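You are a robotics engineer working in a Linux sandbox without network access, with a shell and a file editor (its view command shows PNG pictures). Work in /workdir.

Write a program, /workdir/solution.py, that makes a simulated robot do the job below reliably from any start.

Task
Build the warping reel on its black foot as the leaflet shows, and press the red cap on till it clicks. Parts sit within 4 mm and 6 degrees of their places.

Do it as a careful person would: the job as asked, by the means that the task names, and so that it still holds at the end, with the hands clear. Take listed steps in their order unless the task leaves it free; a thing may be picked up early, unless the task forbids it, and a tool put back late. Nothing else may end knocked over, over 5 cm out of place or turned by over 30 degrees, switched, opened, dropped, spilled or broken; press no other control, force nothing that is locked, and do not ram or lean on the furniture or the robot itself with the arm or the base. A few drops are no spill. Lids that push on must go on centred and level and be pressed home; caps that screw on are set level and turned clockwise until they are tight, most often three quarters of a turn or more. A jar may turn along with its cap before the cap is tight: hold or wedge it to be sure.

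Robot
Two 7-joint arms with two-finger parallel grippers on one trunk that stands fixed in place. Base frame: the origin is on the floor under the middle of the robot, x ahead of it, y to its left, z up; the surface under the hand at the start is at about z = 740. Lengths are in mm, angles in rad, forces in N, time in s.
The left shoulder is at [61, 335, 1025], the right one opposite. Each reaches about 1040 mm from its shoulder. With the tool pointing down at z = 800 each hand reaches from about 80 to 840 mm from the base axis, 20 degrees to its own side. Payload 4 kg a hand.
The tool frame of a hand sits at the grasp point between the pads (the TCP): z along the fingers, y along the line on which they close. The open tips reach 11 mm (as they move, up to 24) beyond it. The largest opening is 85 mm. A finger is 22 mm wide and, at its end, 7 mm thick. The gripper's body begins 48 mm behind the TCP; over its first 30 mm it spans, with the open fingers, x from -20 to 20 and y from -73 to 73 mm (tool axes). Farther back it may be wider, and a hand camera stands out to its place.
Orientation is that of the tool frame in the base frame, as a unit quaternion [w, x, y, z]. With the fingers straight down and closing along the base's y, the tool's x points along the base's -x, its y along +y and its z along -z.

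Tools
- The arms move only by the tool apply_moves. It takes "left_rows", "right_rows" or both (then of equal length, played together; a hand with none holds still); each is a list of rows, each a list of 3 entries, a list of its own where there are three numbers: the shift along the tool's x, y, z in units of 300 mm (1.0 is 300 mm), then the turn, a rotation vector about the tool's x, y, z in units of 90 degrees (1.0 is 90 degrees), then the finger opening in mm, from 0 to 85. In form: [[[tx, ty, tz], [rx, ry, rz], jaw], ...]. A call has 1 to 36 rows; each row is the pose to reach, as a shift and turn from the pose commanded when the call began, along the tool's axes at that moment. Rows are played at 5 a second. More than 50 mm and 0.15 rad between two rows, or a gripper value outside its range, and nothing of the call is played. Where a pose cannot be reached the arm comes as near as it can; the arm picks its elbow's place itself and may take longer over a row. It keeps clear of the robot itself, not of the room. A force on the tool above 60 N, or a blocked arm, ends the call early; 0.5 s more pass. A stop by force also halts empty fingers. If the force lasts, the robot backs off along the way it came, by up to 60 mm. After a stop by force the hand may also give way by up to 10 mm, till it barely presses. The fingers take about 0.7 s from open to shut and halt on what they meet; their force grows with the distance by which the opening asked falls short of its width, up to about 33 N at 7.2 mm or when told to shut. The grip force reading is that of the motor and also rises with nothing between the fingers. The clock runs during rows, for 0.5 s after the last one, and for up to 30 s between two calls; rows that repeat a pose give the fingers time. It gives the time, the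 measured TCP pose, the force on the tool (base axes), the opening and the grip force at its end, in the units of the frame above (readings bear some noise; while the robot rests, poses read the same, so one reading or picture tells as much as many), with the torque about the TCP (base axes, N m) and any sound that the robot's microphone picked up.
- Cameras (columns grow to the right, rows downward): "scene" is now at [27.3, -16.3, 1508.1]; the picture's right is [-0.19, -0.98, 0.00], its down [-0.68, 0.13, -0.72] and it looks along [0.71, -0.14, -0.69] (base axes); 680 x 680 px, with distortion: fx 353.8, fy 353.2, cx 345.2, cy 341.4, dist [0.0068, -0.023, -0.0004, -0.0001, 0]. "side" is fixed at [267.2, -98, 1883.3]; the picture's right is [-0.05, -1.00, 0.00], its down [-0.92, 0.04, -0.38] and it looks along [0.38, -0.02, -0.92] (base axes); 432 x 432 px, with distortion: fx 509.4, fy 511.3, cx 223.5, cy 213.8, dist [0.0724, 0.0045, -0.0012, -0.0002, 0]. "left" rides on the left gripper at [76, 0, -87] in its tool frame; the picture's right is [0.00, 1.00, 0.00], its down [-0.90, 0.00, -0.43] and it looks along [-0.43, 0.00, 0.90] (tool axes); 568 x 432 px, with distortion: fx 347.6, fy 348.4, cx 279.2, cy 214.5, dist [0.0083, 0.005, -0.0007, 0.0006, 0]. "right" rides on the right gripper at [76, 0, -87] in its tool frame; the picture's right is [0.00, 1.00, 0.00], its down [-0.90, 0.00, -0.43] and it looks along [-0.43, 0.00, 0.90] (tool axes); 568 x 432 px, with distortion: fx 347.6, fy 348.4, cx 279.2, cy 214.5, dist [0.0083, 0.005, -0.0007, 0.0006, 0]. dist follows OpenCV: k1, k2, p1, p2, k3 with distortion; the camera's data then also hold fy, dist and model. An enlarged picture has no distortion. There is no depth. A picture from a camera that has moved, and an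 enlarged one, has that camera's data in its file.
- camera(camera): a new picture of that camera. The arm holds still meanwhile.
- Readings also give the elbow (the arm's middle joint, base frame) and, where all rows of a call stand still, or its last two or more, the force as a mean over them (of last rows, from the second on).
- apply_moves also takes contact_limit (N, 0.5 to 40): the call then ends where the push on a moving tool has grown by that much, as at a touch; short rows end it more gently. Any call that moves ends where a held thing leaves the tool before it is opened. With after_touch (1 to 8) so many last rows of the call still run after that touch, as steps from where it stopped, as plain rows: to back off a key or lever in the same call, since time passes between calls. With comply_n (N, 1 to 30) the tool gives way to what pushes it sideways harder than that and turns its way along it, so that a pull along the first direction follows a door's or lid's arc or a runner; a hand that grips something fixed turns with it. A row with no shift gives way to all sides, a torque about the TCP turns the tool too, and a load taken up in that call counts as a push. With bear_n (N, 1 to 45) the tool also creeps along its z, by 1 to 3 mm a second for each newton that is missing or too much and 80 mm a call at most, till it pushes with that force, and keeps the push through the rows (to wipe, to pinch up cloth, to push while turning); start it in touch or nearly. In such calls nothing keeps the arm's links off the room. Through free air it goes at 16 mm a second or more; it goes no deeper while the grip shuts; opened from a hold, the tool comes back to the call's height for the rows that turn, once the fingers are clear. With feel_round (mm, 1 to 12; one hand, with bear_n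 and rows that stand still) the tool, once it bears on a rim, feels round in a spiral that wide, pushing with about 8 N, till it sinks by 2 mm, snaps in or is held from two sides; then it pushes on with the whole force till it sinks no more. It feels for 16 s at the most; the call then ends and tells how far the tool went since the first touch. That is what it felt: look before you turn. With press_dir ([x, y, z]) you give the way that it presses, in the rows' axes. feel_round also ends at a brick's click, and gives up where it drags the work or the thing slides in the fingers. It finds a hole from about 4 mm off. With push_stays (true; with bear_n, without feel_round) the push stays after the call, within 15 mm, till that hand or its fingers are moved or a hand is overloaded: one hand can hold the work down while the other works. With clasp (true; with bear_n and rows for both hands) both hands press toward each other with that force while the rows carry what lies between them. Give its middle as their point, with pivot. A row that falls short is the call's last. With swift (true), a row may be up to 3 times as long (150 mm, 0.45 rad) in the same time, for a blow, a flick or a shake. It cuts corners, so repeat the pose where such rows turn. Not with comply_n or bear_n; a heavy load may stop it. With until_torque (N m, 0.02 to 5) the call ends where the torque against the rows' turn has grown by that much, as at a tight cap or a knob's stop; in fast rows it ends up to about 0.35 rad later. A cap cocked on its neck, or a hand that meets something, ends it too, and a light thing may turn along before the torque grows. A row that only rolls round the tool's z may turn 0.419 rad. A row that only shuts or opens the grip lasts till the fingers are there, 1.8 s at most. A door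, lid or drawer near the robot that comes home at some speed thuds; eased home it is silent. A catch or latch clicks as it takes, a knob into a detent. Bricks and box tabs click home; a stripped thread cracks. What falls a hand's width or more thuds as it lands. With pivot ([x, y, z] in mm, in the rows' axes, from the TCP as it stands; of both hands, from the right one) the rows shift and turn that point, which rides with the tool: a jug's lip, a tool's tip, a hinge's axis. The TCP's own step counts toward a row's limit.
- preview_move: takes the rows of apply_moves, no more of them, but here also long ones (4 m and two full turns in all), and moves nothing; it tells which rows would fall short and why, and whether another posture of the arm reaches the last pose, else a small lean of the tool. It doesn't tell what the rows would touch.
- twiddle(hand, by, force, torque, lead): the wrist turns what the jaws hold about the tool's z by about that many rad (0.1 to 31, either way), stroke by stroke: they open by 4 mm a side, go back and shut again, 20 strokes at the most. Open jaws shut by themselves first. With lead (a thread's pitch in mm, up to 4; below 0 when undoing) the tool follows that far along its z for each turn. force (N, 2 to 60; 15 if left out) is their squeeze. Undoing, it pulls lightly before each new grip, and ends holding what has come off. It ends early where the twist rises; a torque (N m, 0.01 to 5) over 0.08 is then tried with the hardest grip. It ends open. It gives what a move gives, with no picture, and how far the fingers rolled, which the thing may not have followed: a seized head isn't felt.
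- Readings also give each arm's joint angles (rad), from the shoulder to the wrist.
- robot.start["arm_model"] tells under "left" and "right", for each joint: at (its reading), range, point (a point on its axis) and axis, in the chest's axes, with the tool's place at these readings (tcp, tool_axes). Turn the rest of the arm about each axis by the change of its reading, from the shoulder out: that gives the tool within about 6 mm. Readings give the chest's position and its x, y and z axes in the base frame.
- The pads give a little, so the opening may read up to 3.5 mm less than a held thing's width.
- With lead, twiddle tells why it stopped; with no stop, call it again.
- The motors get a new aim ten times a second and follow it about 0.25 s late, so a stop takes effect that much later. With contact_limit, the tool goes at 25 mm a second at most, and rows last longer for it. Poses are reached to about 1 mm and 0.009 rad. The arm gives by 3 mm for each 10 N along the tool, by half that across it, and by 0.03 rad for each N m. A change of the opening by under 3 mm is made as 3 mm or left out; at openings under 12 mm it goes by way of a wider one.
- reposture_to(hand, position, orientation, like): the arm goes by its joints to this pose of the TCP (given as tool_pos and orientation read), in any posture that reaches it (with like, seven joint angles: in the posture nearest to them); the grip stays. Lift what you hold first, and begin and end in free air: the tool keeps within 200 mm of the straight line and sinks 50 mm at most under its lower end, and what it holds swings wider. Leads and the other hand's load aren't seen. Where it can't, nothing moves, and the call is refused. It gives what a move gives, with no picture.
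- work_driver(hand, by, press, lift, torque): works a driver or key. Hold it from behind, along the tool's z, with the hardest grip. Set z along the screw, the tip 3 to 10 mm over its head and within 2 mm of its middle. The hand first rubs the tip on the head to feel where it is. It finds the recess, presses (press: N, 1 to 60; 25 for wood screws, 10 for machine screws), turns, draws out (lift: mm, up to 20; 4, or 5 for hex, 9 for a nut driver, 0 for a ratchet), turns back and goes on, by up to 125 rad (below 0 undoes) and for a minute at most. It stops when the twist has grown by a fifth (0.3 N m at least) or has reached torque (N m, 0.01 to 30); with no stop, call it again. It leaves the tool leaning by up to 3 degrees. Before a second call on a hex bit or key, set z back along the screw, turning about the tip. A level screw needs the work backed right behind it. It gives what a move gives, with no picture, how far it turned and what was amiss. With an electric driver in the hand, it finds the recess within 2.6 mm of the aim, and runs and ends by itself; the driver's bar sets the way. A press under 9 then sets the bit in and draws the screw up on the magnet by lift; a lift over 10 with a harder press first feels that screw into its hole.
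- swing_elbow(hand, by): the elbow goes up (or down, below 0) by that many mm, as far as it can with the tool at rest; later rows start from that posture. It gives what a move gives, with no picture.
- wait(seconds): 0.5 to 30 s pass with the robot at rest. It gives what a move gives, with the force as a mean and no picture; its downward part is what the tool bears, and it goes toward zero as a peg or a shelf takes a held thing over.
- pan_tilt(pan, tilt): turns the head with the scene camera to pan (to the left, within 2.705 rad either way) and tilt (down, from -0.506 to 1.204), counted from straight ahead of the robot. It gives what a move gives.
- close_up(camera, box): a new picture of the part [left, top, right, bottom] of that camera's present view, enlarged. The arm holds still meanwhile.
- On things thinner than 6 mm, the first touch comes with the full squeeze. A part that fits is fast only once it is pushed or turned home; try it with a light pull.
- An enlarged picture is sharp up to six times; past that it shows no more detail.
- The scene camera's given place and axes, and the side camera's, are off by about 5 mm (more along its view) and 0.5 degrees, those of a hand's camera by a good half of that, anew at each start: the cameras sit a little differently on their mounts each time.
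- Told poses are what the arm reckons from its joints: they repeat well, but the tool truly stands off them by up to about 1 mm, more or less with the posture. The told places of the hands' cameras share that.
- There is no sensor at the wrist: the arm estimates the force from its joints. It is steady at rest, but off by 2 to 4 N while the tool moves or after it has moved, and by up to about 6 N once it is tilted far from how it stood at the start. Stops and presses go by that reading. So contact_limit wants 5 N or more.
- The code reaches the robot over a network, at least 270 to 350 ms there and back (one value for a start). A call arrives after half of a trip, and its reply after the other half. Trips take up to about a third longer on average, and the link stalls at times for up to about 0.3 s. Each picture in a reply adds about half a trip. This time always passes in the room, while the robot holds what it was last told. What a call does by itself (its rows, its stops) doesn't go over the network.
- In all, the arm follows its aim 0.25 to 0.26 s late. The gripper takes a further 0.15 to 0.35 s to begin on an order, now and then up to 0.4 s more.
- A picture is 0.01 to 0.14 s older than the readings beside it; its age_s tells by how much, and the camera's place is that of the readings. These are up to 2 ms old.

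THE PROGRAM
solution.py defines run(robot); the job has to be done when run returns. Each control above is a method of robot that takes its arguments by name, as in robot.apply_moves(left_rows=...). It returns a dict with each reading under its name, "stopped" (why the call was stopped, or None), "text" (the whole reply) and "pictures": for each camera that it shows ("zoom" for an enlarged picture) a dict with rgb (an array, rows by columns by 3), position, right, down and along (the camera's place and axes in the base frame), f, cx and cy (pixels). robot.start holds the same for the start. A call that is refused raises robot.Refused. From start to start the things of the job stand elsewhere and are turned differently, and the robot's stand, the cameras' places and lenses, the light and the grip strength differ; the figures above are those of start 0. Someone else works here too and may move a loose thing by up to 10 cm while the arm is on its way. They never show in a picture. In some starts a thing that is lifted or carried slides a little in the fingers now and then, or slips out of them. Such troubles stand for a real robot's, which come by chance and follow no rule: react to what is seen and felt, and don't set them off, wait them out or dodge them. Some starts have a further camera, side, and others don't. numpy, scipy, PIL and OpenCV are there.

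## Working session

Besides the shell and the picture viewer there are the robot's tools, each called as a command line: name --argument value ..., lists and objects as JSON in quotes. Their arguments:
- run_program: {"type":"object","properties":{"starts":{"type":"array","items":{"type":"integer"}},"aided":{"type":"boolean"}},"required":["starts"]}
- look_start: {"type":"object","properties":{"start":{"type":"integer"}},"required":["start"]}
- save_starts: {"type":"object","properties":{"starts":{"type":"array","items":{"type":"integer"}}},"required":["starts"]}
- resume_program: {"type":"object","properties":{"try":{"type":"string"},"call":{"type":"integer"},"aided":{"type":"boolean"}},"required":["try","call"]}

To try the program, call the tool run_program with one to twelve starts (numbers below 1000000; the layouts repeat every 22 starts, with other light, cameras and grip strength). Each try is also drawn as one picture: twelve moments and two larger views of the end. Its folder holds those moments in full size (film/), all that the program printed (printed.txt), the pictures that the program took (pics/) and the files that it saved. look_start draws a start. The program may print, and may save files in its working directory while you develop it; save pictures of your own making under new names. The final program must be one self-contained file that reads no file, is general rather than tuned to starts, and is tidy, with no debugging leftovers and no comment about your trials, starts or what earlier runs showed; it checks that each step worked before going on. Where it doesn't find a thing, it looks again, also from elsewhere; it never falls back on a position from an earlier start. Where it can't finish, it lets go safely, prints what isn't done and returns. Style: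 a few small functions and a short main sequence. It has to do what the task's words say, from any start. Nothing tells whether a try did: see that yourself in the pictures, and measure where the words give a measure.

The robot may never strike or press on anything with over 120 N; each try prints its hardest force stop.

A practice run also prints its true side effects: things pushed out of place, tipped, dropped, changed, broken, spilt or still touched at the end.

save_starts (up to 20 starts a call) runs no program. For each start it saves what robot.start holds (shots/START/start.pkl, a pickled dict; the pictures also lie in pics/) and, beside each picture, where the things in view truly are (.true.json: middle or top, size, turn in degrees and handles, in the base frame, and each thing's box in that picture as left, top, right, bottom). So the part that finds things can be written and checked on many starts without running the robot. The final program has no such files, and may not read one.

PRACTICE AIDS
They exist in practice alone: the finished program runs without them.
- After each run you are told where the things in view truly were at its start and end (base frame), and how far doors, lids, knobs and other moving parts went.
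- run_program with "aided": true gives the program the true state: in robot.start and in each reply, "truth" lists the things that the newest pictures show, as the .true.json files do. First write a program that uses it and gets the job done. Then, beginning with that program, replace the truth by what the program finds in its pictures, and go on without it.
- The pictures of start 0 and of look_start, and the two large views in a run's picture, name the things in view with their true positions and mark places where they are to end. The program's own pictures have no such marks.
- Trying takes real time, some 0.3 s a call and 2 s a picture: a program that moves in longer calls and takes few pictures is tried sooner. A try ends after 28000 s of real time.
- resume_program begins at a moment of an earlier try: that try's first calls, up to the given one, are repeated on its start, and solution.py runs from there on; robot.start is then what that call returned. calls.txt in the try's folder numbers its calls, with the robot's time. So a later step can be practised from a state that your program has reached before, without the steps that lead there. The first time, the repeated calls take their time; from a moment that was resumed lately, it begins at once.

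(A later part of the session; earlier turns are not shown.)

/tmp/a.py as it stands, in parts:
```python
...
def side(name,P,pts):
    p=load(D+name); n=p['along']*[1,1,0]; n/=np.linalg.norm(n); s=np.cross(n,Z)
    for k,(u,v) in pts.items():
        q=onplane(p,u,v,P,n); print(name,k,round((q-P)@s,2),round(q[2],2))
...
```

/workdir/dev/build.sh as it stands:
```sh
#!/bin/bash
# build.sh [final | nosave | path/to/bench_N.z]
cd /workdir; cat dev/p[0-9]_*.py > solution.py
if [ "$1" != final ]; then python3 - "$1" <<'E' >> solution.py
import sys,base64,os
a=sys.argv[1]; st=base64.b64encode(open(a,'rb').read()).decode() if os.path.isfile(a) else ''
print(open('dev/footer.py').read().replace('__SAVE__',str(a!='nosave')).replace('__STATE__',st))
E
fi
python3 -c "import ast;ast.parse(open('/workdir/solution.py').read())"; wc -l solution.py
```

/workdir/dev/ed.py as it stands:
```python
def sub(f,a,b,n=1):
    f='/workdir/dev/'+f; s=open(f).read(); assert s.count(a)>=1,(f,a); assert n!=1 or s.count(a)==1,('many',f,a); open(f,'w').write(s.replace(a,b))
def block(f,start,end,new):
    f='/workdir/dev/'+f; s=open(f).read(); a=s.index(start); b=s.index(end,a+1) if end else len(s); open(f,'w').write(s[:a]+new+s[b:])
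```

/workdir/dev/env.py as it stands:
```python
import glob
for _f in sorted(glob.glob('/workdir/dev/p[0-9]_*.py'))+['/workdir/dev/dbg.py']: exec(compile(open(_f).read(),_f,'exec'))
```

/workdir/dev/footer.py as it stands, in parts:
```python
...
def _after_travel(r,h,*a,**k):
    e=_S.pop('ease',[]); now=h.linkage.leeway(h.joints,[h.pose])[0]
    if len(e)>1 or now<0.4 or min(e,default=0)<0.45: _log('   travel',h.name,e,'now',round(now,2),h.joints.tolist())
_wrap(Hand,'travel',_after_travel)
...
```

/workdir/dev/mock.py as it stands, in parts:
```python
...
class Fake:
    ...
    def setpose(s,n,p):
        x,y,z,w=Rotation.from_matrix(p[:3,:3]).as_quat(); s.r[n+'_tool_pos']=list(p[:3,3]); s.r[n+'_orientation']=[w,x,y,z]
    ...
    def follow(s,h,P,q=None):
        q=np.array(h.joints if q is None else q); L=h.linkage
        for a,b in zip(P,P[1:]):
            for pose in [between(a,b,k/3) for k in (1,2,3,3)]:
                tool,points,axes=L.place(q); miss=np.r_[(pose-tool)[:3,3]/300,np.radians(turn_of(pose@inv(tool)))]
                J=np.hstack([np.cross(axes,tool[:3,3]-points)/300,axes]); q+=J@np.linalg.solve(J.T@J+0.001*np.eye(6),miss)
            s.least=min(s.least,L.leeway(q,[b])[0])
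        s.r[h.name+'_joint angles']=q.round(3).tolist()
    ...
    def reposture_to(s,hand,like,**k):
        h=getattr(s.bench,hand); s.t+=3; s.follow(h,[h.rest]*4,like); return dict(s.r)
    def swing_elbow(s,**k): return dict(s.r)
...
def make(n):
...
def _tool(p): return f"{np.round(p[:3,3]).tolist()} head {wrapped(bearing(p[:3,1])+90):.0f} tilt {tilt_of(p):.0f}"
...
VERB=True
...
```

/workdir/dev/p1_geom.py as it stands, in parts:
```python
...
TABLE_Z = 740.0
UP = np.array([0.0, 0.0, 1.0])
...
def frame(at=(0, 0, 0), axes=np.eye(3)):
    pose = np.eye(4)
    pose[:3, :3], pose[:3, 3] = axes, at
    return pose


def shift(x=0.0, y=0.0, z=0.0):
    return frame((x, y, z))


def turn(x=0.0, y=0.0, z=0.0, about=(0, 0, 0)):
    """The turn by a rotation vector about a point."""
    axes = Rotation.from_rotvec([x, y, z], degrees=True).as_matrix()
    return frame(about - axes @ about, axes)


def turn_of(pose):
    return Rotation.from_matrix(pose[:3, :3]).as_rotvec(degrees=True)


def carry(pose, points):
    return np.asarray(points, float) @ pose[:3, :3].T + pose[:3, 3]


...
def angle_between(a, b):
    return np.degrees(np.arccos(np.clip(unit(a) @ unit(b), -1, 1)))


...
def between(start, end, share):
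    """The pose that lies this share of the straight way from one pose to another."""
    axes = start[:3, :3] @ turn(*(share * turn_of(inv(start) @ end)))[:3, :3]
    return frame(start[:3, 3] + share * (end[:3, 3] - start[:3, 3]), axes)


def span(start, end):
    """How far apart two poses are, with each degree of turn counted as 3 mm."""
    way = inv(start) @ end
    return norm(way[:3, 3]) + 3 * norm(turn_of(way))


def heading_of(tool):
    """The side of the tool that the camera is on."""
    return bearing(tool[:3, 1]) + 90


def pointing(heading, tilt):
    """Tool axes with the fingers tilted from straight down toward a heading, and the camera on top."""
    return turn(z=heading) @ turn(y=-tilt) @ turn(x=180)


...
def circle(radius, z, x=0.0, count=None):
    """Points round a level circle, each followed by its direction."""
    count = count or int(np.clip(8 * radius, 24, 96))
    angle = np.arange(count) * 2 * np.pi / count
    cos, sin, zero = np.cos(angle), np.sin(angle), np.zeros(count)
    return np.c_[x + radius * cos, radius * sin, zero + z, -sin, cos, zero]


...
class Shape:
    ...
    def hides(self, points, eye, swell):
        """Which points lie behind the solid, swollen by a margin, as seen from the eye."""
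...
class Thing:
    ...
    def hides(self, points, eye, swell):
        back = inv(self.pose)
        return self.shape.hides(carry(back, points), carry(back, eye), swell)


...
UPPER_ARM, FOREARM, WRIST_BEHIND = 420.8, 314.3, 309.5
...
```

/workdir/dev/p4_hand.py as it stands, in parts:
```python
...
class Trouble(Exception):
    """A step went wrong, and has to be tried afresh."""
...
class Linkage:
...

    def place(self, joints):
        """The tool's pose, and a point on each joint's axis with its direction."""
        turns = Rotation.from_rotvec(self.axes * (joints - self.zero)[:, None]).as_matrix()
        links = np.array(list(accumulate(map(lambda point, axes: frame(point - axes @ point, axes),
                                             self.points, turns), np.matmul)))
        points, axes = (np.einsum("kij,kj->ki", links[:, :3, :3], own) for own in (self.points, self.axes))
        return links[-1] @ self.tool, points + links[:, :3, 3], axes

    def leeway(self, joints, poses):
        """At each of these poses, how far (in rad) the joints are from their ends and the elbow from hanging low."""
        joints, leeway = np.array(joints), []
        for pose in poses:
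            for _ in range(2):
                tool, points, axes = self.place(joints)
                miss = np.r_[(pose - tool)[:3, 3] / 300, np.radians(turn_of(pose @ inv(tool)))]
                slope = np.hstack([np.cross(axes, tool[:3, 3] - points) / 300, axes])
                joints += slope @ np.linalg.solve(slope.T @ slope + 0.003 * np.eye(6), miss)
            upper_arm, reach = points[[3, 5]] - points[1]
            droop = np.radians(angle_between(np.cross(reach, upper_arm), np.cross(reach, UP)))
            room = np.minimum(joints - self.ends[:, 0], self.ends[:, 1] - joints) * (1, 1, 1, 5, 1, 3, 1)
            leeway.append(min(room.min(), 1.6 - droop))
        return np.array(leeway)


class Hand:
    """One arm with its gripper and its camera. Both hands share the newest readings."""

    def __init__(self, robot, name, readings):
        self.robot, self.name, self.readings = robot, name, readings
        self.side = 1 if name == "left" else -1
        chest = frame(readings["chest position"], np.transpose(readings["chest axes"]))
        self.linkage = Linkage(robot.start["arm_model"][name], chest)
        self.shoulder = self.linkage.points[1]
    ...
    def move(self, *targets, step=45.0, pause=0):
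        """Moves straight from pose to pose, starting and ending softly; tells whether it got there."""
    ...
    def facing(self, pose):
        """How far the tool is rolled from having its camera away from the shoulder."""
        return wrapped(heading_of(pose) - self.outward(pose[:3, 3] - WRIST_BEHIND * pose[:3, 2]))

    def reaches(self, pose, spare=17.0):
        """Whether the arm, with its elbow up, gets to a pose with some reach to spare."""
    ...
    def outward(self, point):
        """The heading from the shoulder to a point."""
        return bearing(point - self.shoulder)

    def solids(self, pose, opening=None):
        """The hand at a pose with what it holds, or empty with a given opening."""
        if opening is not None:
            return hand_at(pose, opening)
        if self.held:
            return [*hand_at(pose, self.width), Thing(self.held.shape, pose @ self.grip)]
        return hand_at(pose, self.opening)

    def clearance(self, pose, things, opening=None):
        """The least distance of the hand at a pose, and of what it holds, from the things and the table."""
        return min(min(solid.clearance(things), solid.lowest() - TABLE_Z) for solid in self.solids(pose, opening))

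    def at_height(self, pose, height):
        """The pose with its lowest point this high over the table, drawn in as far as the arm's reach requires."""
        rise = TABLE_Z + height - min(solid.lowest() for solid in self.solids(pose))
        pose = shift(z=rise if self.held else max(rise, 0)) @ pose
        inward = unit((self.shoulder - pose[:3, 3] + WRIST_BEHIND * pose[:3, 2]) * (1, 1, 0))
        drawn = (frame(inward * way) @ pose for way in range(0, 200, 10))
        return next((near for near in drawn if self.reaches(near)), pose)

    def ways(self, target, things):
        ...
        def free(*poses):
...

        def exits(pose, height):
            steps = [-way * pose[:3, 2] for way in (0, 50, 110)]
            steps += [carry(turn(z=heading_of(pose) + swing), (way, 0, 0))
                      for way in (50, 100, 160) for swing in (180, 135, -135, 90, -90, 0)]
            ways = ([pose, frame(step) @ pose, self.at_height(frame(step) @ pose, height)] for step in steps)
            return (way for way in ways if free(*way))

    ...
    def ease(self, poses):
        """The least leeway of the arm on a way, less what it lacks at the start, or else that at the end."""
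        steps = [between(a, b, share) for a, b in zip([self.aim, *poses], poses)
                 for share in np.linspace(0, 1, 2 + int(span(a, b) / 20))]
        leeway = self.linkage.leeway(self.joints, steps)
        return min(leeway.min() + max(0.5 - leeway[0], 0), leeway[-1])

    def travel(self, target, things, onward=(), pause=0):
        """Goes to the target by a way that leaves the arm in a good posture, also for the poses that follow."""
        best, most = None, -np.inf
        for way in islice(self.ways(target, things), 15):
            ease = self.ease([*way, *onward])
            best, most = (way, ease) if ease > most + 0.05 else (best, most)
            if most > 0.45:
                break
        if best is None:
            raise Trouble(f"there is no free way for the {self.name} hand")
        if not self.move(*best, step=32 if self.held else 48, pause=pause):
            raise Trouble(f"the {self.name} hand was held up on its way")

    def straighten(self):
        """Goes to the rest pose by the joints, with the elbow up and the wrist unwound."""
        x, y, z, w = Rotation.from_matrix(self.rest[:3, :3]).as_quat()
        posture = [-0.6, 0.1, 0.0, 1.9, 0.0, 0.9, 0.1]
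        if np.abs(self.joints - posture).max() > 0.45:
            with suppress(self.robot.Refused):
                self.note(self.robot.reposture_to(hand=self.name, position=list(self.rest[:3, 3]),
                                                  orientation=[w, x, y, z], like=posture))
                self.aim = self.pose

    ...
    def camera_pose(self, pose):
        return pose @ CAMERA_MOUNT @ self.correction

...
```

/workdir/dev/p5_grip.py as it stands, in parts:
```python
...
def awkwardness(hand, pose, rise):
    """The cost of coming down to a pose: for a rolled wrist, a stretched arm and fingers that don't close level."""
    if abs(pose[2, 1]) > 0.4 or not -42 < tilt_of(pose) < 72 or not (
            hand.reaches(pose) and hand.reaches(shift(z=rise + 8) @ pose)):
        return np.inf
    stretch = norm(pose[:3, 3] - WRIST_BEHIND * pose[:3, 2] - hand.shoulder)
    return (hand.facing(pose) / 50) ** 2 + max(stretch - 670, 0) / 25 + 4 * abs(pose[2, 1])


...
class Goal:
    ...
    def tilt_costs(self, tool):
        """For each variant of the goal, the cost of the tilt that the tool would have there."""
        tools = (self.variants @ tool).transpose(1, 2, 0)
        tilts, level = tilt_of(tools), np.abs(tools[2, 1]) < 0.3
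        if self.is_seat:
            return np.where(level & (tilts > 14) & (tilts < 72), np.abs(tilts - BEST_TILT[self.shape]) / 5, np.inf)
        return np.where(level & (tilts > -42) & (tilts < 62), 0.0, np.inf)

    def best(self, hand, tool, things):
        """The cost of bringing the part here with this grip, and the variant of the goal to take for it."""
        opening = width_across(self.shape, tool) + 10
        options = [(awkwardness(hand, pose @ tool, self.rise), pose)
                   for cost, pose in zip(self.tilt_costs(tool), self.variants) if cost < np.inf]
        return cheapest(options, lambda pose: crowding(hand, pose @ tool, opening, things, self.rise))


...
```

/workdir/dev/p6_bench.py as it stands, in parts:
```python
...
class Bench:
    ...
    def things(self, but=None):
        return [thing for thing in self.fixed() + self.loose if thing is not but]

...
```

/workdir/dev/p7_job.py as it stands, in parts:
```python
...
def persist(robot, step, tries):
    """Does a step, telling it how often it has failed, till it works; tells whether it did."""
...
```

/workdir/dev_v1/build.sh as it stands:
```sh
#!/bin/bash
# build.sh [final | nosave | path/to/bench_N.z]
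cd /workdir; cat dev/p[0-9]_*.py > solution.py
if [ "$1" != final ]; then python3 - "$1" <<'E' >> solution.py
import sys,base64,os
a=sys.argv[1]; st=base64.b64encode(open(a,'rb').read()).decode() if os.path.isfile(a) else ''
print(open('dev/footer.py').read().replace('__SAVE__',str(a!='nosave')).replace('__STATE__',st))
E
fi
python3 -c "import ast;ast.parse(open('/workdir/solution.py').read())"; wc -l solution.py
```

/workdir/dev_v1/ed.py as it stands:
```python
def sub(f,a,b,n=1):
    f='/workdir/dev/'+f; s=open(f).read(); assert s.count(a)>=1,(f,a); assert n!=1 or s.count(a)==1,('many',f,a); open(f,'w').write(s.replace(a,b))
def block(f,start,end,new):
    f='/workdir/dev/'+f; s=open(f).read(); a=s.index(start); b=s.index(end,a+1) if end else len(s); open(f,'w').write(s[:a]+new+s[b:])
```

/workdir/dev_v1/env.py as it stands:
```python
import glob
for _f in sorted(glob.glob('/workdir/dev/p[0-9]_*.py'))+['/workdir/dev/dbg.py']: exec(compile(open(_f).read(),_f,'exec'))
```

```bash
cd /workdir; cat > /tmp/t14.py <<'E'
__name__='x'
exec(open('/workdir/dev/mock.py').read())
n,upto=int(sys.argv[1]),int(sys.argv[2])
r,b=make(n); VERB=True
_ea=Hand.ease
def ease(h,p): e=_ea(h,p); print('        ease',len(p),round(e,2)); return e
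_am=Fake.apply_moves
def am(s,**k):
    o=_am(s,**k); h=b.left if 'left_rows' in k else b.right; q=np.array(o[h.name+'_joint angles']); print('      ',h.name,len(k[h.name+'_rows']),np.round(o[h.name+'_tool_pos']),q,round(h.linkage.leeway(q,[h.linkage.place(q)[0]])[0],2)); return o
while len(b.built)<upto:
    if len(b.built)==upto-1: Hand.ease=ease; Fake.apply_moves=am
    if not persist(r,partial(add_part,b),1): break
E
python3 /tmp/t14.py 1 3; python3 /tmp/t14.py 7 10 | tail -60
```

```text
  take bearing ring at [ 514. -403.  748.] yaw -29.00 axis [-4.8 -8.7] right [506.0, -410.0, 764.0] head 31 tilt 64
     put bearing ring at [621.  -50.  769.2] yaw -30.00 axis [-0. -0.] [614.0, -54.0, 786.0] head 30 tilt 55
  take cross arm at [605. 145. 755.] yaw 5.00 axis [0. 0.] left [552.0, 140.0, 773.0] head 5 tilt 35
     put cross arm at [621.  -50.  782.2] yaw -75.00 axis [ 0. -0.] [607.0, 1.0, 800.0] head -75 tilt 35
  take cross arm at [600. 200. 755.] yaw 5.00 axis [ 0. -0.] DOWN left [547.0, 195.0, 773.0] head 5 tilt 35
        ease 6 0.9
       left 31 [547. 195. 815.] [ 1.05  0.78  0.86  2.22  0.85 -0.31 -1.49] 1.05
       left 6 [547. 195. 787.] [ 1.06  0.88  0.89  2.23  0.78 -0.41 -1.47] 0.97
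       left 6 [547. 195. 773.] [ 1.06  0.93  0.89  2.23  0.74 -0.45 -1.47] 0.94
       left 3 [547. 195. 773.] [ 1.06  0.93  0.89  2.23  0.74 -0.45 -1.47] 0.94
       left 5 [547. 195. 818.] [ 1.04  0.76  0.86  2.22  0.86 -0.3  -1.5 ] 1.06
        ease 7 1.06
       left 26 [562. -35. 983.] [ 1.08  0.62  0.33  1.4   0.45  0.9  -1.34] 1.41
       left 4 [570. -64. 977.] [ 1.09  0.69  0.32  1.29  0.43  0.95 -1.34] 1.4
       left 17 [570. -64. 943.] [ 1.09  0.73  0.33  1.34  0.44  0.87 -1.38] 1.39
       left 9 [570. -64. 898.] [ 1.1   0.79  0.34  1.4   0.45  0.78 -1.44] 1.37
       left 9 [570. -64. 853.] [ 1.11  0.85  0.36  1.43  0.46  0.69 -1.5 ] 1.34
       left 8 [570. -64. 815.] [ 1.12  0.92  0.38  1.45  0.47  0.61 -1.54] 1.28
       left 8 [570. -64. 800.] [ 1.13  0.94  0.39  1.46  0.47  0.59 -1.56] 1.26
     put cross arm at [621.  -50.  782.2] yaw 15.00 axis [-0. -0.] DOWN [570.0, -64.0, 800.0] head 15 tilt 35
       left 3 [570. -64. 800.] [ 1.13  0.94  0.39  1.46  0.47  0.59 -1.56] 1.26
       left 4 [552. -68. 827.] [ 1.16  0.89  0.38  1.48  0.47  0.64 -1.56] 1.31
  take bearing ring at [ 704. -299.  748.] yaw 29.00 axis [ 4.8 -8.7] right [701.0, -308.0, 764.0] head 59 tilt 60
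     put bearing ring at [634.   35.  769.2] yaw -0.00 axis [-0.  0.] [627.0, 31.0, 786.0] head 30 tilt 55
  take cross arm at [631. 232. 755.] yaw 162.00 axis [0. 0.] left [581.0, 248.0, 773.0] head -18 tilt 35
     put cross arm at [634.   35.  782.2] yaw 105.00 axis [ 0. -0.] [620.0, 86.0, 800.0] head -75 tilt 35
  take cross arm at [653. 307. 755.] yaw -3.00 axis [-0. -0.] DOWN left [600.0, 310.0, 773.0] head -3 tilt 35
     put cross arm at [634.   35.  782.2] yaw 15.00 axis [0. 0.] DOWN [583.0, 21.0, 800.0] head 15 tilt 35
  take stave at [ 660. -180.  824.] yaw -90.00 axis [0. 0.] right [657.0, -181.0, 873.0] head 15 tilt 28
     put stave at [603.98 147.05 851.5 ] yaw -60.00 axis [-0. -0.] [602.0, 145.0, 901.0] head 45 tilt 28
  take stave at [ 718. -180.  824.] yaw -90.00 axis [0. 0.] right [715.0, -181.0, 873.0] head 15 tilt 28
     put stave at [664.02 -77.05 851.5 ] yaw -75.00 axis [-0.  0.] [662.0, -78.0, 901.0] head 30 tilt 28
  take stave at [ 660. -240.  824.] yaw -90.00 axis [0. 0.] right [657.0, -241.0, 873.0] head 15 tilt 28
     put stave at [746.05  65.02 851.5 ] yaw -75.00 axis [-0.  0.] [744.0, 64.0, 901.0] head 30 tilt 28
  take stave at [ 718. -240.  824.] yaw -90.00 axis [0. 0.] right [715.0, -241.0, 873.0] head 15 tilt 28
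     put stave at [521.95   4.98 851.5 ] yaw -75.00 axis [-0.  0.] [520.0, 4.0, 901.0] head 30 tilt 28
  take cross arm at [656. 362. 755.] yaw -3.00 axis [0. 0.] left [603.0, 365.0, 773.0] head -3 tilt 35
     put cross arm at [634.   35.  920.2] yaw -75.00 axis [0. 0.] [620.0, 86.0, 938.0] head -75 tilt 35
  take cross arm at [660. 418. 755.] yaw -3.00 axis [-0. -0.] DOWN left [607.0, 421.0, 773.0] head -3 tilt 35
     put cross arm at [634.   35.  920.2] yaw 15.00 axis [-0. -0.] DOWN [583.0, 21.0, 938.0] head 15 tilt 35
        ease 5 -0.26
        ease 6 -0.21
        ease 7 -0.19
        ease 5 -0.27
        ease 6 -0.22
        ease 7 -0.2
        ease 5 -0.27
        ease 6 -0.23
        ease 7 -0.2
        ease 5 -0.29
        ease 6 -0.24
        ease 7 -0.2
        ease 5 -0.26
        ease 6 -0.22
        ease 7 -0.2
       left 36 [ 400.  560. 1030.] [-0.62  0.09 -0.    1.85 -3.17 -0.94  3.25] -0.19
        ease 5 1.36
       right 21 [ 746. -266.  874.] [-0.3   0.83 -0.3   1.47 -0.68  0.48  1.42] 1.36
        ease 1 1.21
       right 7 [ 613. -116.  874.] [-0.21  0.7  -0.6   1.94 -0.85 -0.02  1.42] 1.21
  take cap at [ 746. -132.  755.] yaw 137.00 axis [0. 0.] right [742.0, -137.0, 774.0] head 47 tilt 20
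        ease 6 1.17
       right 19 [ 742. -137.  816.] [ 0.23  0.97  0.1   1.12 -0.4   0.81  0.88] 1.23
       right 6 [ 742. -137.  788.] [ 0.23  1.01  0.09  1.14 -0.41  0.75  0.9 ] 1.19
       right 6 [ 742. -137.  774.] [ 0.22  1.03  0.08  1.14 -0.42  0.73  0.91] 1.17
       right 3 [ 742. -137.  774.] [ 0.22  1.03  0.08  1.14 -0.42  0.73  0.91] 1.17
       right 5 [ 742. -137.  819.] [ 0.23  0.97  0.1   1.12 -0.4   0.81  0.88] 1.23
        ease 7 1.23
       right 27 [609.  21. 984.] [ 0.75  0.63  0.32  1.25 -0.24  0.94  0.11] 1.41
       right 3 [629.  32. 978.] [ 0.73  0.69  0.32  1.17 -0.25  0.97  0.11] 1.39
       right 10 [629.  32. 959.] [ 0.73  0.7   0.31  1.2  -0.25  0.92  0.12] 1.4
       right 6 [629.  32. 959.] [ 0.73  0.7   0.31  1.2  -0.25  0.92  0.12] 1.4
       right 3 [628.  32. 960.] [ 0.73  0.7   0.31  1.2  -0.25  0.92  0.12] 1.4
     put cap at [633.85  34.91 940.97] yaw 120.00 axis [ 0. -0.] [628.0, 32.0, 960.0] head 30 tilt 20
       right 3 [628.  32. 960.] [ 0.73  0.7   0.31  1.2  -0.25  0.92  0.12] 1.4
       right 4 [619.  26. 990.] [ 0.74  0.65  0.32  1.19 -0.24  0.98  0.11] 1.4
```

```bash
cd /workdir/dev; python3 - <<'E'
exec(open('ed.py').read())
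block('p4_hand.py','        def exits(pose, height):','    def ease','''        def way_out(pose, height):
            steps = [-way * pose[:3, 2] for way in (0, 50, 110)]
            steps += [carry(turn(z=heading_of(pose) + swing), (way, 0, 0))
                      for way in (50, 100, 160) for swing in (180, 135, -135, 90, -90, 0)]
            ways = ([pose, frame(step) @ pose, self.at_height(frame(step) @ pose, height)] for step in steps)
            return next((way for way in ways if free(*way)), None)

        if span(start, target) < 260 and free(start, target):
            yield [target]
        for height in (55, 90, 130, 175, 220, 270) if self.held else (225, 270, 180, 130):
            if (leave := way_out(start, height)) and (arrive := way_out(target, height)):
                yield from (leave[1:] + via + arrive[::-1] for via in self.detours(leave[-1], arrive[-1], height)
                            if free(leave[-1], *via, arrive[-1]))

    def detours(self, start, end, height):
        """Poses to pass between two others, so that the wrist can go round its straight position on either side."""
        def held(pose, swing=0, tilt=12):
            return self.at_height(frame(pose[:3, 3]) @ pointing(self.outward(pose[:3, 3]) + swing, tilt), height)

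        middle = between(start, end, 0.5)
        yield from ([], [held(middle)], [held(start), held(end)])
        for swing in (45, -45):
            yield from ([held(middle, swing, 35)], [held(start, swing, 40), held(start, swing, 10), held(end)])

''')
block('p4_hand.py','    def travel','    def straighten','''    def easiest(self, target, things, onward):
        """The first way that leaves the arm in a good posture, also for the poses that follow, or else the best."""
        best, most = None, -np.inf
        for way in islice(self.ways(target, things), 18):
            ease = self.ease([*way, *onward])
            best, most = (way, ease) if ease > most + 0.05 else (best, most)
            if most > 0.45:
                break
        if best is None:
            raise Trouble(f"there is no free way for the {self.name} hand")
        return best, most

    def travel(self, target, things, onward=(), pause=0):
        """Goes to the target. An empty hand whose arm is wound up first rises high and unwinds it."""
        way, ease = self.easiest(target, things, onward)
        if ease < 0.2 and not self.held and span(self.aim, self.rest) > 20:
            self.move(*next(self.ways(self.at_height(self.aim, 380), things), [self.aim]))
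            self.straighten()
            way = self.easiest(target, things, onward)[0]
        if not self.move(*way, step=32 if self.held else 48, pause=pause):
            raise Trouble(f"the {self.name} hand was held up on its way")

''')
sub('p4_hand.py','''        if np.abs(self.joints - posture).max() > 0.45:''','''        if np.abs(self.joints - posture).max() > 0.45 and self.pose[2, 3] > TABLE_Z + 280:''')
s=open('mock.py').read()
s=s.replace("s.follow(h,[h.rest]*4,like); return","s.follow(h,[h.rest]*4,like); s.setpose(hand,h.rest); VERB and print('     reposture'); return")
open('mock.py','w').write(s)
E
cd ..; cat > /tmp/t15.py <<'E'
__name__='x'
exec(open('/workdir/dev/mock.py').read())
r,b=make(16)
def stand_by(bench, hand, over, mate):
    print(_tool(over), norm(over[:3,3]-WRIST_BEHIND*over[:3,2]-hand.shoulder),over[:3,3]-WRIST_BEHIND*over[:3,2]-hand.shoulder)
    around = mate + circle(11, 0, count=8)[:, :3]
    for way, swing in product((22, 30, 38, 46, 56, 68, 82), (180, 90, -90, 135, -135)):
        pose = shift(*carry(turn(z=heading_of(over) + swing), (way, 0, 6))) @ over
        print(way,swing,any(solid.hides(around, hand.camera_pose(pose)[:3, 3], 1).any() for solid in hand.solids(pose)),hand.reaches(pose),round(hand.clearance(pose, bench.things())))
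    raise Trouble()
persist(r,partial(add_part,b),1)
E
python3 /tmp/t15.py
```

```text
     reposture
     reposture
  take bearing ring at [ 547. -402.  750.] yaw -100.00 axis [0. 0.] right [539.0, -405.0, 767.0] head 20 tilt 55
[573.0, -209.0, 971.0] head 15 tilt 55 301.94569832451015 [268.57  60.47 124.03]
22 180 True True 14
22 90 True True 12
22 -90 True True 12
22 135 True True 14
22 -135 True True 14
30 180 True True 14
30 90 True True 12
30 -90 True True 12
30 135 True True 14
30 -135 True True 14
38 180 True False 14
38 90 True True 12
38 -90 True True 12
38 135 True True 14
38 -135 True True 14
46 180 True False 16
46 90 True True 12
46 -90 True True 12
46 135 True False 16
46 -135 True True 16
56 180 False False 30
56 90 True True 19
56 -90 True True 19
56 135 True False 30
56 -135 True False 30
68 180 False False 30
68 90 True True 30
68 -90 True True 30
68 135 False False 30
68 -135 False False 30
82 180 False False 30
82 90 True True 30
82 -90 True True 30
82 135 False False 30
82 -135 False False 30
```

```bash
cd /workdir/dev; python3 - <<'E'
exec(open('ed.py').read())
sub('p5_grip.py','''    return (hand.facing(pose) / 50) ** 2 + max(stretch - 670, 0) / 25 + 4 * abs(pose[2, 1])''','''    return (hand.facing(pose) / 50) ** 2 + max(stretch - 670, 380 - stretch, 0) / 25 + 4 * abs(pose[2, 1])''')
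sub('p5_grip.py','for a rolled wrist, a stretched arm and fingers that don\'t close level','for a rolled wrist, a stretched or cramped arm and slanting jaws')
sub('p5_grip.py','''        options = [(awkwardness(hand, pose @ tool, self.rise), pose)
                   for cost, pose in zip(self.tilt_costs(tool), self.variants) if cost < np.inf]
''','''        options = [(awkwardness(hand, pose @ tool, self.rise), pose)
                   for cost, pose in zip(self.tilt_costs(tool), self.variants)
                   if cost < np.inf and hand.reaches(aside(pose @ tool, 180, 70 * self.is_seat, self.rise))]
''')
sub('p1_geom.py','''def pointing(''','''def aside(tool, swing, way, rise=0.0):
    """The tool's pose, raised and shifted on the level at an angle to its heading."""
    return frame(carry(turn(z=heading_of(tool) + swing), (way, 0, rise))) @ tool


def pointing(''')
sub('p7_job.py','pose = shift(*carry(turn(z=heading_of(over) + swing), (way, 0, 6))) @ over','pose = aside(over, swing, way, 6)')
sub('p4_hand.py','''            steps = [-way * pose[:3, 2] for way in (0, 50, 110)]
            steps += [carry(turn(z=heading_of(pose) + swing), (way, 0, 0))
                      for way in (50, 100, 160) for swing in (180, 135, -135, 90, -90, 0)]
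            ways = ([pose, frame(step) @ pose, self.at_height(frame(step) @ pose, height)] for step in steps)
''','''            steps = [pose @ shift(z=-way) for way in (0, 50, 110)]
            steps += [aside(pose, swing, way) for way in (50, 100, 160) for swing in (180, 135, -135, 90, -90, 0)]
            ways = ([pose, step, self.at_height(step, height)] for step in steps)
''')
E
cd ..; cat > dev/mockall.sh <<'E'
cd /workdir; export OMP_NUM_THREADS=1 OPENBLAS_NUM_THREADS=1; (python3 dev/mock.py 0 1 2 3 4 5 7 8 -v > /tmp/mock1.txt 2>&1 &  python3 dev/mock.py 9 11 12 13 14 16 17 19 -v > /tmp/mock2.txt 2>&1; wait); cat /tmp/mock[12].txt | grep -v "take \|put " | awk '/reposture/ {printf "R "; next} /least/ && !/calib/ {printf "%s ", $NF; next} /calib/ {printf "%s | ", $3; next} /^start/ {printf "%s: ", $2; next} {print}'
E
bash dev/mockall.sh
```

```text
R R 0: R 0.6 | 0.82 R 0.48 0.55 1.16 1.41 1.28 1.28 0.87 0.9 R 1.0 R    built 10 yaw -80 robot s 430 cpu 12
R R 1: 0.52 | 0.39 R -0.15 R 0.57 R 1.35 1.4 1.35 1.38 0.68 0.74 1.23 R    built 10 yaw -75 robot s 440 cpu 15
R R 2: R 0.58 | 0.79 0.47 0.54 1.19 0.95 1.37 1.37 0.95 0.92 R 0.92 R    built 10 yaw 95 robot s 428 cpu 13
R R 3: 0.5 | 0.97 0.69 0.75 R 1.17 1.17 1.08 1.13 0.8 0.83 R 0.94 R    built 10 yaw -75 robot s 426 cpu 12
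R R 4: 0.47 | 1.03 R 0.55 0.62 R 1.3 1.26 1.15 1.23 R 0.84 0.86 R 0.87 R    built 10 yaw -70 robot s 431 cpu 12
R R 5: 0.58 | 0.7 R 0.47 0.55 1.08 1.41 1.29 1.38 0.59 0.71 R 1.16 R    built 10 yaw -65 robot s 435 cpu 14
R R 7: R 0.44 | 0.54 0.76 0.82 R 0.9 1.19 1.21 1.21 0.99 0.6 R 0.49 R    built 10 yaw 105 robot s 440 cpu 18
R R 8: 0.47 | 0.95 0.71 0.79 R 1.12 1.28 1.16 1.25 1.15 0.97 R 0.87 R    built 10 yaw -50 robot s 420 cpu 10
R R 9: 0.51 | 0.36 R 0.5 0.81 R 1.01 1.36 1.15 1.23 1.15 0.89 R 0.72 R    built 10 yaw -55 robot s 434 cpu 15
R R 11: R 0.51 | 0.55 R 0.84 0.9 R 0.9 1.29 1.13 1.21 R 0.95 0.62 R 0.61 R    built 10 yaw -70 robot s 447 cpu 12
R R 12: R 0.49 | 0.49 R 0.56 R 0.52 R 1.4 1.4 1.18 1.48 R 0.6 0.79 R 0.67 R    built 10 yaw -80 robot s 455 cpu 23
R R 13: 0.49 | 0.96 R 0.85 0.91 R 1.19 1.36 1.3 1.39 0.64 0.67 R 0.74 R    built 10 yaw -75 robot s 435 cpu 16
R R 14: R 0.58 | 0.48 0.47 0.55 1.2 1.0 1.25 1.34 0.91 0.94 R 0.95 R    built 10 yaw -80 robot s 439 cpu 16
R R 16: R 0.48 | 0.63 R 0.56 0.55 1.07 1.47 1.47 1.14 R 0.59 0.47 -0.51 R    built 10 yaw -75 robot s 447 cpu 13
R R 17: 0.57 | 0.51 R 0.93 0.31 1.06 1.45 1.24 1.33 0.91 0.95 R 1.07 R    built 10 yaw -60 robot s 420 cpu 16
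R R 19: 0.62 | 0.44 R 0.5 0.63 R 1.03 1.41 1.19 1.28 1.01 0.65 R 0.65 R    built 10 yaw 125 robot s 422 cpu 16
```

```bash
cd /workdir; sed -i 's/^r,b=make(n); VERB=True/r,b=make(n); VERB=True\nfor h in b.hands:\n    b.bring_in(h)\n    for swing, tilt, distance in ((0, 45, 300), (45, 58, 230), (0, 28, 290), (-45, 58, 230)):\n        for pose in h.viewpoints(b.foot.at + 80 * UP, b.things(), (distance, distance + 40), (tilt, tilt + 10), swing): h.travel(pose,b.things())/' /tmp/t14.py; python3 /tmp/t14.py 1 2 | uniq | head -50; python3 /tmp/t14.py 16 10 | tail -n +22 | head -50
```

```text
     reposture
  take bearing ring at [ 514. -403.  748.] yaw -29.00 axis [-4.8 -8.7] right [507.0, -411.0, 764.0] head 46 tilt 65
     put bearing ring at [621.  -50.  769.2] yaw -60.00 axis [-0. -0.] [613.0, -52.0, 786.0] head 15 tilt 55
        ease 5 -0.25
        ease 6 -0.17
        ease 7 1.0
       right 36 [ 400. -560. 1030.] [-0.87  0.14 -0.31  1.8  -3.09 -1.01  3.1 ] -0.05
       right 2 [ 400. -560. 1030.] [-0.9   0.1  -0.31  1.85 -3.12 -0.94  3.2 ] -0.15
     reposture
        ease 5 1.44
       left 16 [564. 239. 939.] [-0.19  0.36 -0.4   1.96  0.15  0.36  0.06] 1.44
        ease 1 1.44
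       left 5 [515.  97. 939.] [ 0.44  0.33 -0.11  1.98  0.35  0.38 -0.5 ] 1.55
  take cross arm at [605. 145. 755.] yaw 5.00 axis [0. 0.] left [552.0, 140.0, 773.0] head 5 tilt 35
        ease 2 1.14
       left 5 [552. 140. 815.] [ 1.03  0.73  0.65  2.11  0.39 -0.09 -1.11] 1.19
       left 6 [552. 140. 787.] [ 1.03  0.81  0.66  2.12  0.37 -0.17 -1.12] 1.15
       left 6 [552. 140. 773.] [ 1.03  0.86  0.66  2.12  0.35 -0.2  -1.13] 1.14
       left 3 [552. 140. 773.] [ 1.03  0.86  0.66  2.12  0.35 -0.2  -1.13] 1.14
       left 5 [552. 140. 818.] [ 1.03  0.72  0.65  2.11  0.4  -0.08 -1.11] 1.2
        ease 7 0.67
       left 33 [636.   9. 983.] [ 0.36  0.67  0.16  1.3   2.38 -1.   -1.72] 0.68
       left 4 [607.   1. 977.] [ 0.39  0.61  0.15  1.41  2.36 -0.93 -1.69] 0.69
       left 17 [607.   1. 943.] [ 0.38  0.65  0.12  1.46  2.33 -0.86 -1.62] 0.73
       left 9 [607.   1. 898.] [ 0.35  0.71  0.08  1.51  2.27 -0.77 -1.53] 0.78
       left 9 [607.   1. 853.] [ 0.33  0.78  0.04  1.54  2.21 -0.68 -1.43] 0.84
       left 8 [607.   1. 815.] [ 0.3   0.85 -0.01  1.56  2.16 -0.61 -1.34] 0.9
       left 8 [607.   1. 800.] [ 0.29  0.88 -0.03  1.56  2.14 -0.59 -1.31] 0.92
     put cross arm at [621.  -50.  782.2] yaw -75.00 axis [ 0. -0.] [607.0, 1.0, 800.0] head -75 tilt 35
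       left 3 [607.   1. 800.] [ 0.29  0.88 -0.03  1.56  2.14 -0.59 -1.31] 0.92
       left 4 [603.  19. 827.] [ 0.27  0.81 -0.01  1.59  2.17 -0.63 -1.32] 0.89
  take cross arm at [610. 224. 755.] yaw 0.00 axis [ 0. -0.] DOWN left [557.0, 224.0, 773.0] head 0 tilt 35
     put cross arm at [ 581.  -207.   920.2] yaw 15.00 axis [ 0. -0.] DOWN [530.0, -221.0, 938.0] head 15 tilt 35
        ease 5 1.16
       left 29 [ 400.  560. 1030.] [-0.64  0.09 -0.03  1.85 -0.03  0.94  0.1 ] 1.59
        ease 1 0.77
       right 7 [ 408. -557.  838.] [-1.03  0.47 -0.43  2.38 -0.33 -0.14  0.64] 0.76
        ease 1 0.54
       right 6 [ 466. -408.  838.] [-0.19  0.42 -0.12  2.4  -0.88 -0.23  0.63] 0.67
  take cap at [ 488. -502.  753.] yaw -129.00 axis [-20.7  16.6] right [482.0, -503.0, 772.0] head 99 tilt 0
        ease 6 -0.48
        ease 7 -0.42
        ease 8 -0.4
        ease 7 0.59
       right 36 [ 482. -503.  904.] [ 0.1   0.46  0.86  2.   -0.88  0.8   3.03] 0.02
       right 4 [ 482. -503.  814.] [-0.06  0.63  0.67  2.1  -1.22  0.64  3.37] -0.32
       right 6 [ 482. -503.  786.] [-0.1   0.69  0.61  2.11 -1.34  0.6   3.5 ] -0.44
       right 6 [ 482. -503.  772.] [-0.12  0.72  0.58  2.12 -1.41  0.59  3.56] -0.51
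       right 3 [ 482. -503.  772.] [-0.12  0.72  0.58  2.12 -1.41  0.59  3.56] -0.51
       right 5 [ 482. -503.  817.] [-0.06  0.62  0.67  2.09 -1.2   0.64  3.36] -0.3
        ease 7 0.5
       right 36 [ 531. -220.  984.] [ 1.11  0.45  1.25  1.87 -0.71  0.88  0.7 ] 1.07
       right 4 [ 554. -214.  984.] [ 1.04  0.5   1.21  1.8  -0.74  0.92  0.7 ] 1.04
       right 3 [ 575. -209.  978.] [ 0.99  0.55  1.17  1.74 -0.78  0.94  0.7 ] 1.0
       right 10 [ 575. -209.  959.] [ 0.97  0.57  1.14  1.77 -0.81  0.9   0.74] 1.01
       right 6 [ 575. -209.  959.] [ 0.97  0.57  1.14  1.77 -0.81  0.9   0.74] 1.01
       right 3 [ 575. -209.  960.] [ 0.97  0.57  1.14  1.77 -0.81  0.9   0.74] 1.01
     put cap at [ 580.83 -207.04  940.97] yaw 150.00 axis [ 0. -0.] [575.0, -209.0, 960.0] head 15 tilt 20
       right 3 [ 575. -209.  960.] [ 0.97  0.57  1.14  1.77 -0.81  0.9   0.74] 1.01
       right 4 [ 564. -212.  990.] [ 1.02  0.52  1.21  1.75 -0.74  0.95  0.69] 1.02
```

```bash
cd /workdir/dev; python3 - <<'E'
exec(open('ed.py').read())
block('p4_hand.py','    def place(self, joints):','class Hand:','''    def place(self, joints):
        """The tool's pose, a point on each joint's axis, and how each joint moves the tool."""
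        turns = Rotation.from_rotvec(self.axes * (joints - self.zero)[:, None]).as_matrix()
        steps = [frame(point - axes @ point, axes) for point, axes in zip(self.points, turns)]
        links = np.array(list(accumulate(steps, np.matmul)))
        tool, axes = links[-1] @ self.tool, np.einsum("kij,kj->ki", links[:, :3, :3], self.axes)
        points = np.einsum("kij,kj->ki", links[:, :3, :3], self.points) + links[:, :3, 3]
        return tool, points, np.hstack([np.cross(axes, tool[:3, 3] - points) / 300, axes])

    def leeway(self, joints, poses, sway):
        """At each of these poses, how far (in rad) the joints are from their ends and the elbow from hanging low.

        `sway` first moves the elbow aside, to allow for what can't be foreseen.
        """
        joints, leeway = joints + sway * np.linalg.svd(self.place(joints)[2].T)[2][-1], []
        for pose in poses:
            for _ in range(2):
                tool, points, slope = self.place(joints)
                miss = np.r_[(pose - tool)[:3, 3] / 300, np.radians(turn_of(pose @ inv(tool)))]
                joints += slope @ np.linalg.solve(slope.T @ slope + 0.001 * np.eye(6), miss)
            upper_arm, reach = points[[3, 5]] - points[1]
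            droop = np.radians(angle_between(np.cross(reach, upper_arm), np.cross(reach, UP)))
            room = np.minimum(joints - self.ends[:, 0], self.ends[:, 1] - joints) * (1, 1, 1, 5, 1, 3, 1)
            leeway.append(min(room.min(), 1.7 - droop))
        return np.array(leeway)


''')
sub('p4_hand.py','''        leeway = self.linkage.leeway(self.joints, steps)
''','''        leeway = np.min([self.linkage.leeway(self.joints, steps, sway) for sway in (-0.25, 0.25)], axis=0)
''')
sub('p4_hand.py','max(0.5 - leeway[0], 0)','max(0.45 - leeway[0], 0)')
sub('p4_hand.py','if most > 0.45:','if most > 0.35:')
sub('p4_hand.py','''        if ease < 0.2 and not self.held and span(self.aim, self.rest) > 20:
            self.move(*next(self.ways(self.at_height(self.aim, 380), things), [self.aim]))
            self.straighten()
            way = self.easiest(target, things, onward)[0]
''','''        if ease < 0.1 and not self.held:
            self.move(*next(self.ways(self.at_height(self.aim, 380), things), [self.aim]))
            self.straighten()
            way, ease = self.easiest(target, things, onward)
            if ease < -0.1:
                raise Trouble(f"the {self.name} arm would run out of travel")
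''')
sub('footer.py','h.linkage.leeway(h.joints,[h.pose])','h.linkage.leeway(h.joints,[h.pose],0)')
sub('footer.py','min(e,default=0)<0.45','min(e,default=0)<0.35')
s=open('mock.py').read()
s=s.replace("tool,points,axes=L.place(q)","tool,points,J=L.place(q)").replace("J=np.hstack([np.cross(axes,tool[:3,3]-points)/300,axes]); ","").replace("L.leeway(q,[b])","L.leeway(q,[b],0)")
open('mock.py','w').write(s)
E
sed -i 's/h.linkage.place(q)\[0\]\])/h.linkage.place(q)[0]],0)/' /tmp/t14.py; bash mockall.sh
```

```text
R R 0: R 0.7 | 0.92 R 0.58 0.65 1.16 1.41 1.28 1.28 0.97 1.0 R 1.1 R    built 10 yaw -80 robot s 430 cpu 12
R R 1: 0.62 | 0.37 R 0.68 R 0.57 R 1.32 1.5 1.35 1.44 0.78 0.84 1.23 R    built 10 yaw -75 robot s 436 cpu 19
R R 2: R 0.68 | 0.89 R 0.57 0.64 1.19 0.99 1.38 1.39 1.05 1.02 R 1.02 R    built 10 yaw 95 robot s 426 cpu 14
R R 3: 0.6 | 1.07 0.47 0.54 1.26 1.27 1.08 1.17 0.8 0.83 R 0.97 R    built 10 yaw -75 robot s 422 cpu 11
R R 4: 0.57 | 1.1 R 0.65 0.72 R 1.35 1.26 1.15 1.23 R 0.94 0.96 R 0.97 R    built 10 yaw -70 robot s 431 cpu 10
R R 5: 0.68 | 0.44 R 0.57 0.65 1.08 1.44 1.29 1.38 0.59 0.81 R 1.19 R    built 10 yaw -65 robot s 428 cpu 13
R R 7: R 0.48 | 0.49 R 0.56 0.63 R 1.21 1.43 1.23 1.32 R 1.09 0.6 R 0.49 R    built 10 yaw 105 robot s 434 cpu 16
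R R 8: 0.57 | 1.05 0.81 0.89 R 1.13 1.38 1.16 1.25 1.25 1.07 R 0.87 R    built 10 yaw -50 robot s 420 cpu 10
R R 9: 0.61 | 0.77 0.78 0.91 R 1.11 1.37 1.16 1.24 R 1.25 0.35 R 0.35 R    built 10 yaw -55 robot s 426 cpu 13
R R 11: 0.53 | 1.07 R 0.63 0.7 R 1.24 1.29 1.13 1.21 R 1.05 0.72 R 0.71 R    built 10 yaw -70 robot s 434 cpu 13
R R 12: R 0.59 | 0.59 R 0.58 R 0.52 R 1.49 1.5 1.28 1.56 R 0.43 0.62 R 0.67 R    built 10 yaw -80 robot s 460 cpu 25
R R 13: 0.59 | 0.41 R 0.51 0.58 1.1 1.44 1.3 1.39 0.31 0.41 0.74 R    built 10 yaw -75 robot s 423 cpu 15
R R 14: R 0.68 | 0.58 0.57 0.65 1.2 0.98 1.24 1.32 1.01 1.04 R 1.05 R    built 10 yaw -80 robot s 439 cpu 17
R R 16: R 0.48 | 0.73 R 0.6 0.55 1.07 1.55 1.55 1.24 R 0.34 0.47 R 0.41 R    built 10 yaw -75 robot s 451 cpu 14
R R 17: 0.67 | 0.62 R 0.93 0.31 1.06 1.53 1.24 1.33 1.01 1.05 R 1.14 R    built 10 yaw -60 robot s 419 cpu 17
R R 19: 0.65 | 0.44 R 0.54 0.7 R 1.03 1.41 1.19 1.28 1.11 0.75 R 0.75 R    built 10 yaw 125 robot s 422 cpu 13
```

```bash
cd /workdir; dev/build.sh
```

```text
1815 solution.py
```

run_program --starts '[12]' --aided true

```text
start 12: the program ran to its end; ended at 304 s after 123 calls; force stops 0; side effects: none; picture: runs/013_start12/film.png
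truly, at the start (base frame, mm): reel foot middle [545.0, -25.0, 841.0], turned 126.0 degrees; cross arm middle [608.0, 156.0, 755.0], turned 1.0 degrees; cross arm middle [607.0, 212.0, 755.0], turned 1.0 degrees; cross arm middle [606.0, 268.0, 755.0], turned 1.0 degrees; cross arm middle [604.0, 324.0, 755.0], turned 1.0 degrees; reel stave middle [603.0, -282.0, 824.0], turned -88.0 degrees; reel stave middle [605.0, -342.0, 824.0], turned -88.0 degrees; reel stave middle [661.0, -279.0, 824.0], turned -88.0 degrees; reel stave middle [663.0, -339.0, 824.0], turned -88.0 degrees; white bearing ring middle [642.0, -400.0, 748.0], turned -129.0 degrees; red end cap middle [635.0, -214.0, 751.0], turned 163.0 degrees; stave rack middle [594.0, -312.0, 752.0], turned -88.0 degrees; arm board middle [606.0, 240.0, 743.0], turned -89.0 degrees; warping reel leaflet middle [855.0, -129.0, 873.0], turned -92.0 degrees
truly, at the end (base frame, mm): reel foot middle [446.0, -44.0, 841.0], turned 135.0 degrees; cross arm middle [446.0, -44.0, 783.0], turned -83.0 degrees; cross arm middle [446.0, -44.0, 783.0], turned 9.0 degrees; cross arm middle [606.0, 268.0, 755.0], turned 1.0 degrees; cross arm middle [604.0, 324.0, 755.0], turned 1.0 degrees; reel stave middle [603.0, -282.0, 824.0], turned -88.0 degrees; reel stave middle [605.0, -342.0, 824.0], turned -88.0 degrees; reel stave middle [661.0, -279.0, 824.0], turned -88.0 degrees; reel stave middle [663.0, -339.0, 824.0], turned -88.0 degrees; white bearing ring middle [447.0, -44.0, 770.0], turned -122.0 degrees; red end cap middle [635.0, -214.0, 751.0], turned 163.0 degrees; blue towel middle [540.0, 516.0, 766.0], its own corners [[484.0, 430.0, 749.0], [517.0, 485.0, 741.0], [575.0, 600.0, 741.0], [480.0,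 480.0, 754.0]], 16% lying open; stave rack middle [594.0, -312.0, 752.0], turned -88.0 degrees
t of the fingers
[298s #115]    fit follow_reel foot [544.7, -24.0, 740.0] yaw 0.0 lean [0.0, 0.0] False 0.14
[298s #115]    fit follow_reel foot [544.7, -24.0, 740.0] yaw 0.0 lean [0.0, 0.0] False 0.14
[298s #115] TROUBLE the foot is not where it was
the foot is not where it was
[298s #116]    fit follow_reel foot [544.7, -24.0, 740.0] yaw 0.0 lean [0.0, 0.0] False 0.14
[298s #116]    fit follow_reel foot [544.7, -24.0, 740.0] yaw 0.0 lean [0.0, 0.0] False 0.14
[298s #116] TROUBLE the foot is not where it was
the foot is not where it was
[298s #117]    fit follow_reel foot [544.7, -24.0, 740.0] yaw 0.0 lean [0.0, 0.0] False 0.14
[298s #117]    fit follow_reel foot [544.7, -24.0, 740.0] yaw 0.0 lean [0.0, 0.0] False 0.14
[298s #117] TROUBLE the foot is not where it was
the foot is not where it was
[298s #118]    fit follow_reel foot [544.7, -24.0, 740.0] yaw 0.0 lean [0.0, 0.0] False 0.14
[298s #118]    fit follow_reel foot [544.7, -24.0, 740.0] yaw 0.0 lean [0.0, 0.0] False 0.14
[298s #118] TROUBLE the foot is not where it was
the foot is not where it was
[298s #119]    fit follow_reel foot [544.7, -24.0, 740.0] yaw 0.0 lean [0.0, 0.0] False 0.14
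[298s #119]    fit follow_reel foot [544.7, -24.0, 740.0] yaw 0.0 lean [0.0, 0.0] False 0.14
[298s #119] TROUBLE the foot is not where it was
the foot is not where it was
[298s #120]    fit follow_reel foot [544.7, -24.0, 740.0] yaw 0.0 lean [0.0, 0.0] False 0.16
[298s #120]    fit follow_reel foot [544.7, -24.0, 740.0] yaw 0.0 lean [0.0, 0.0] False 0.16
[298s #120] TROUBLE the foot is not where it was
the foot is not where it was
[298s #121]    fit follow_reel foot [544.7, -24.0, 740.0] yaw 0.0 lean [0.0, 0.0] False 0.16
[298s #121]    fit follow_reel foot [544.7, -24.0, 740.0] yaw 0.0 lean [0.0, 0.0] False 0.16
[298s #121] TROUBLE the foot is not where it was
the foot is not where it was
[298s #122]    fit follow_reel foot [544.7, -24.0, 740.0] yaw 0.0 lean [0.0, 0.0] False 0.14
[298s #122]    fit follow_reel foot [544.7, -24.0, 740.0] yaw 0.0 lean [0.0, 0.0] False 0.14
[298s #122] TROUBLE the foot is not where it was
the foot is not where it was
[298s #123]    fit follow_reel foot [544.7, -24.0, 740.0] yaw 0.0 lean [0.0, 0.0] False 0.13
[298s #123]    fit follow_reel foot [544.7, -24.0, 740.0] yaw 0.0 lean [0.0, 0.0] False 0.13
[298s #123] TROUBLE the foot is not where it was
the foot is not where it was
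Not done: cross arm, stave, stave, stave, stave, cross arm, cross arm, cap
[298s #123] END wall 370 cpu 27
```

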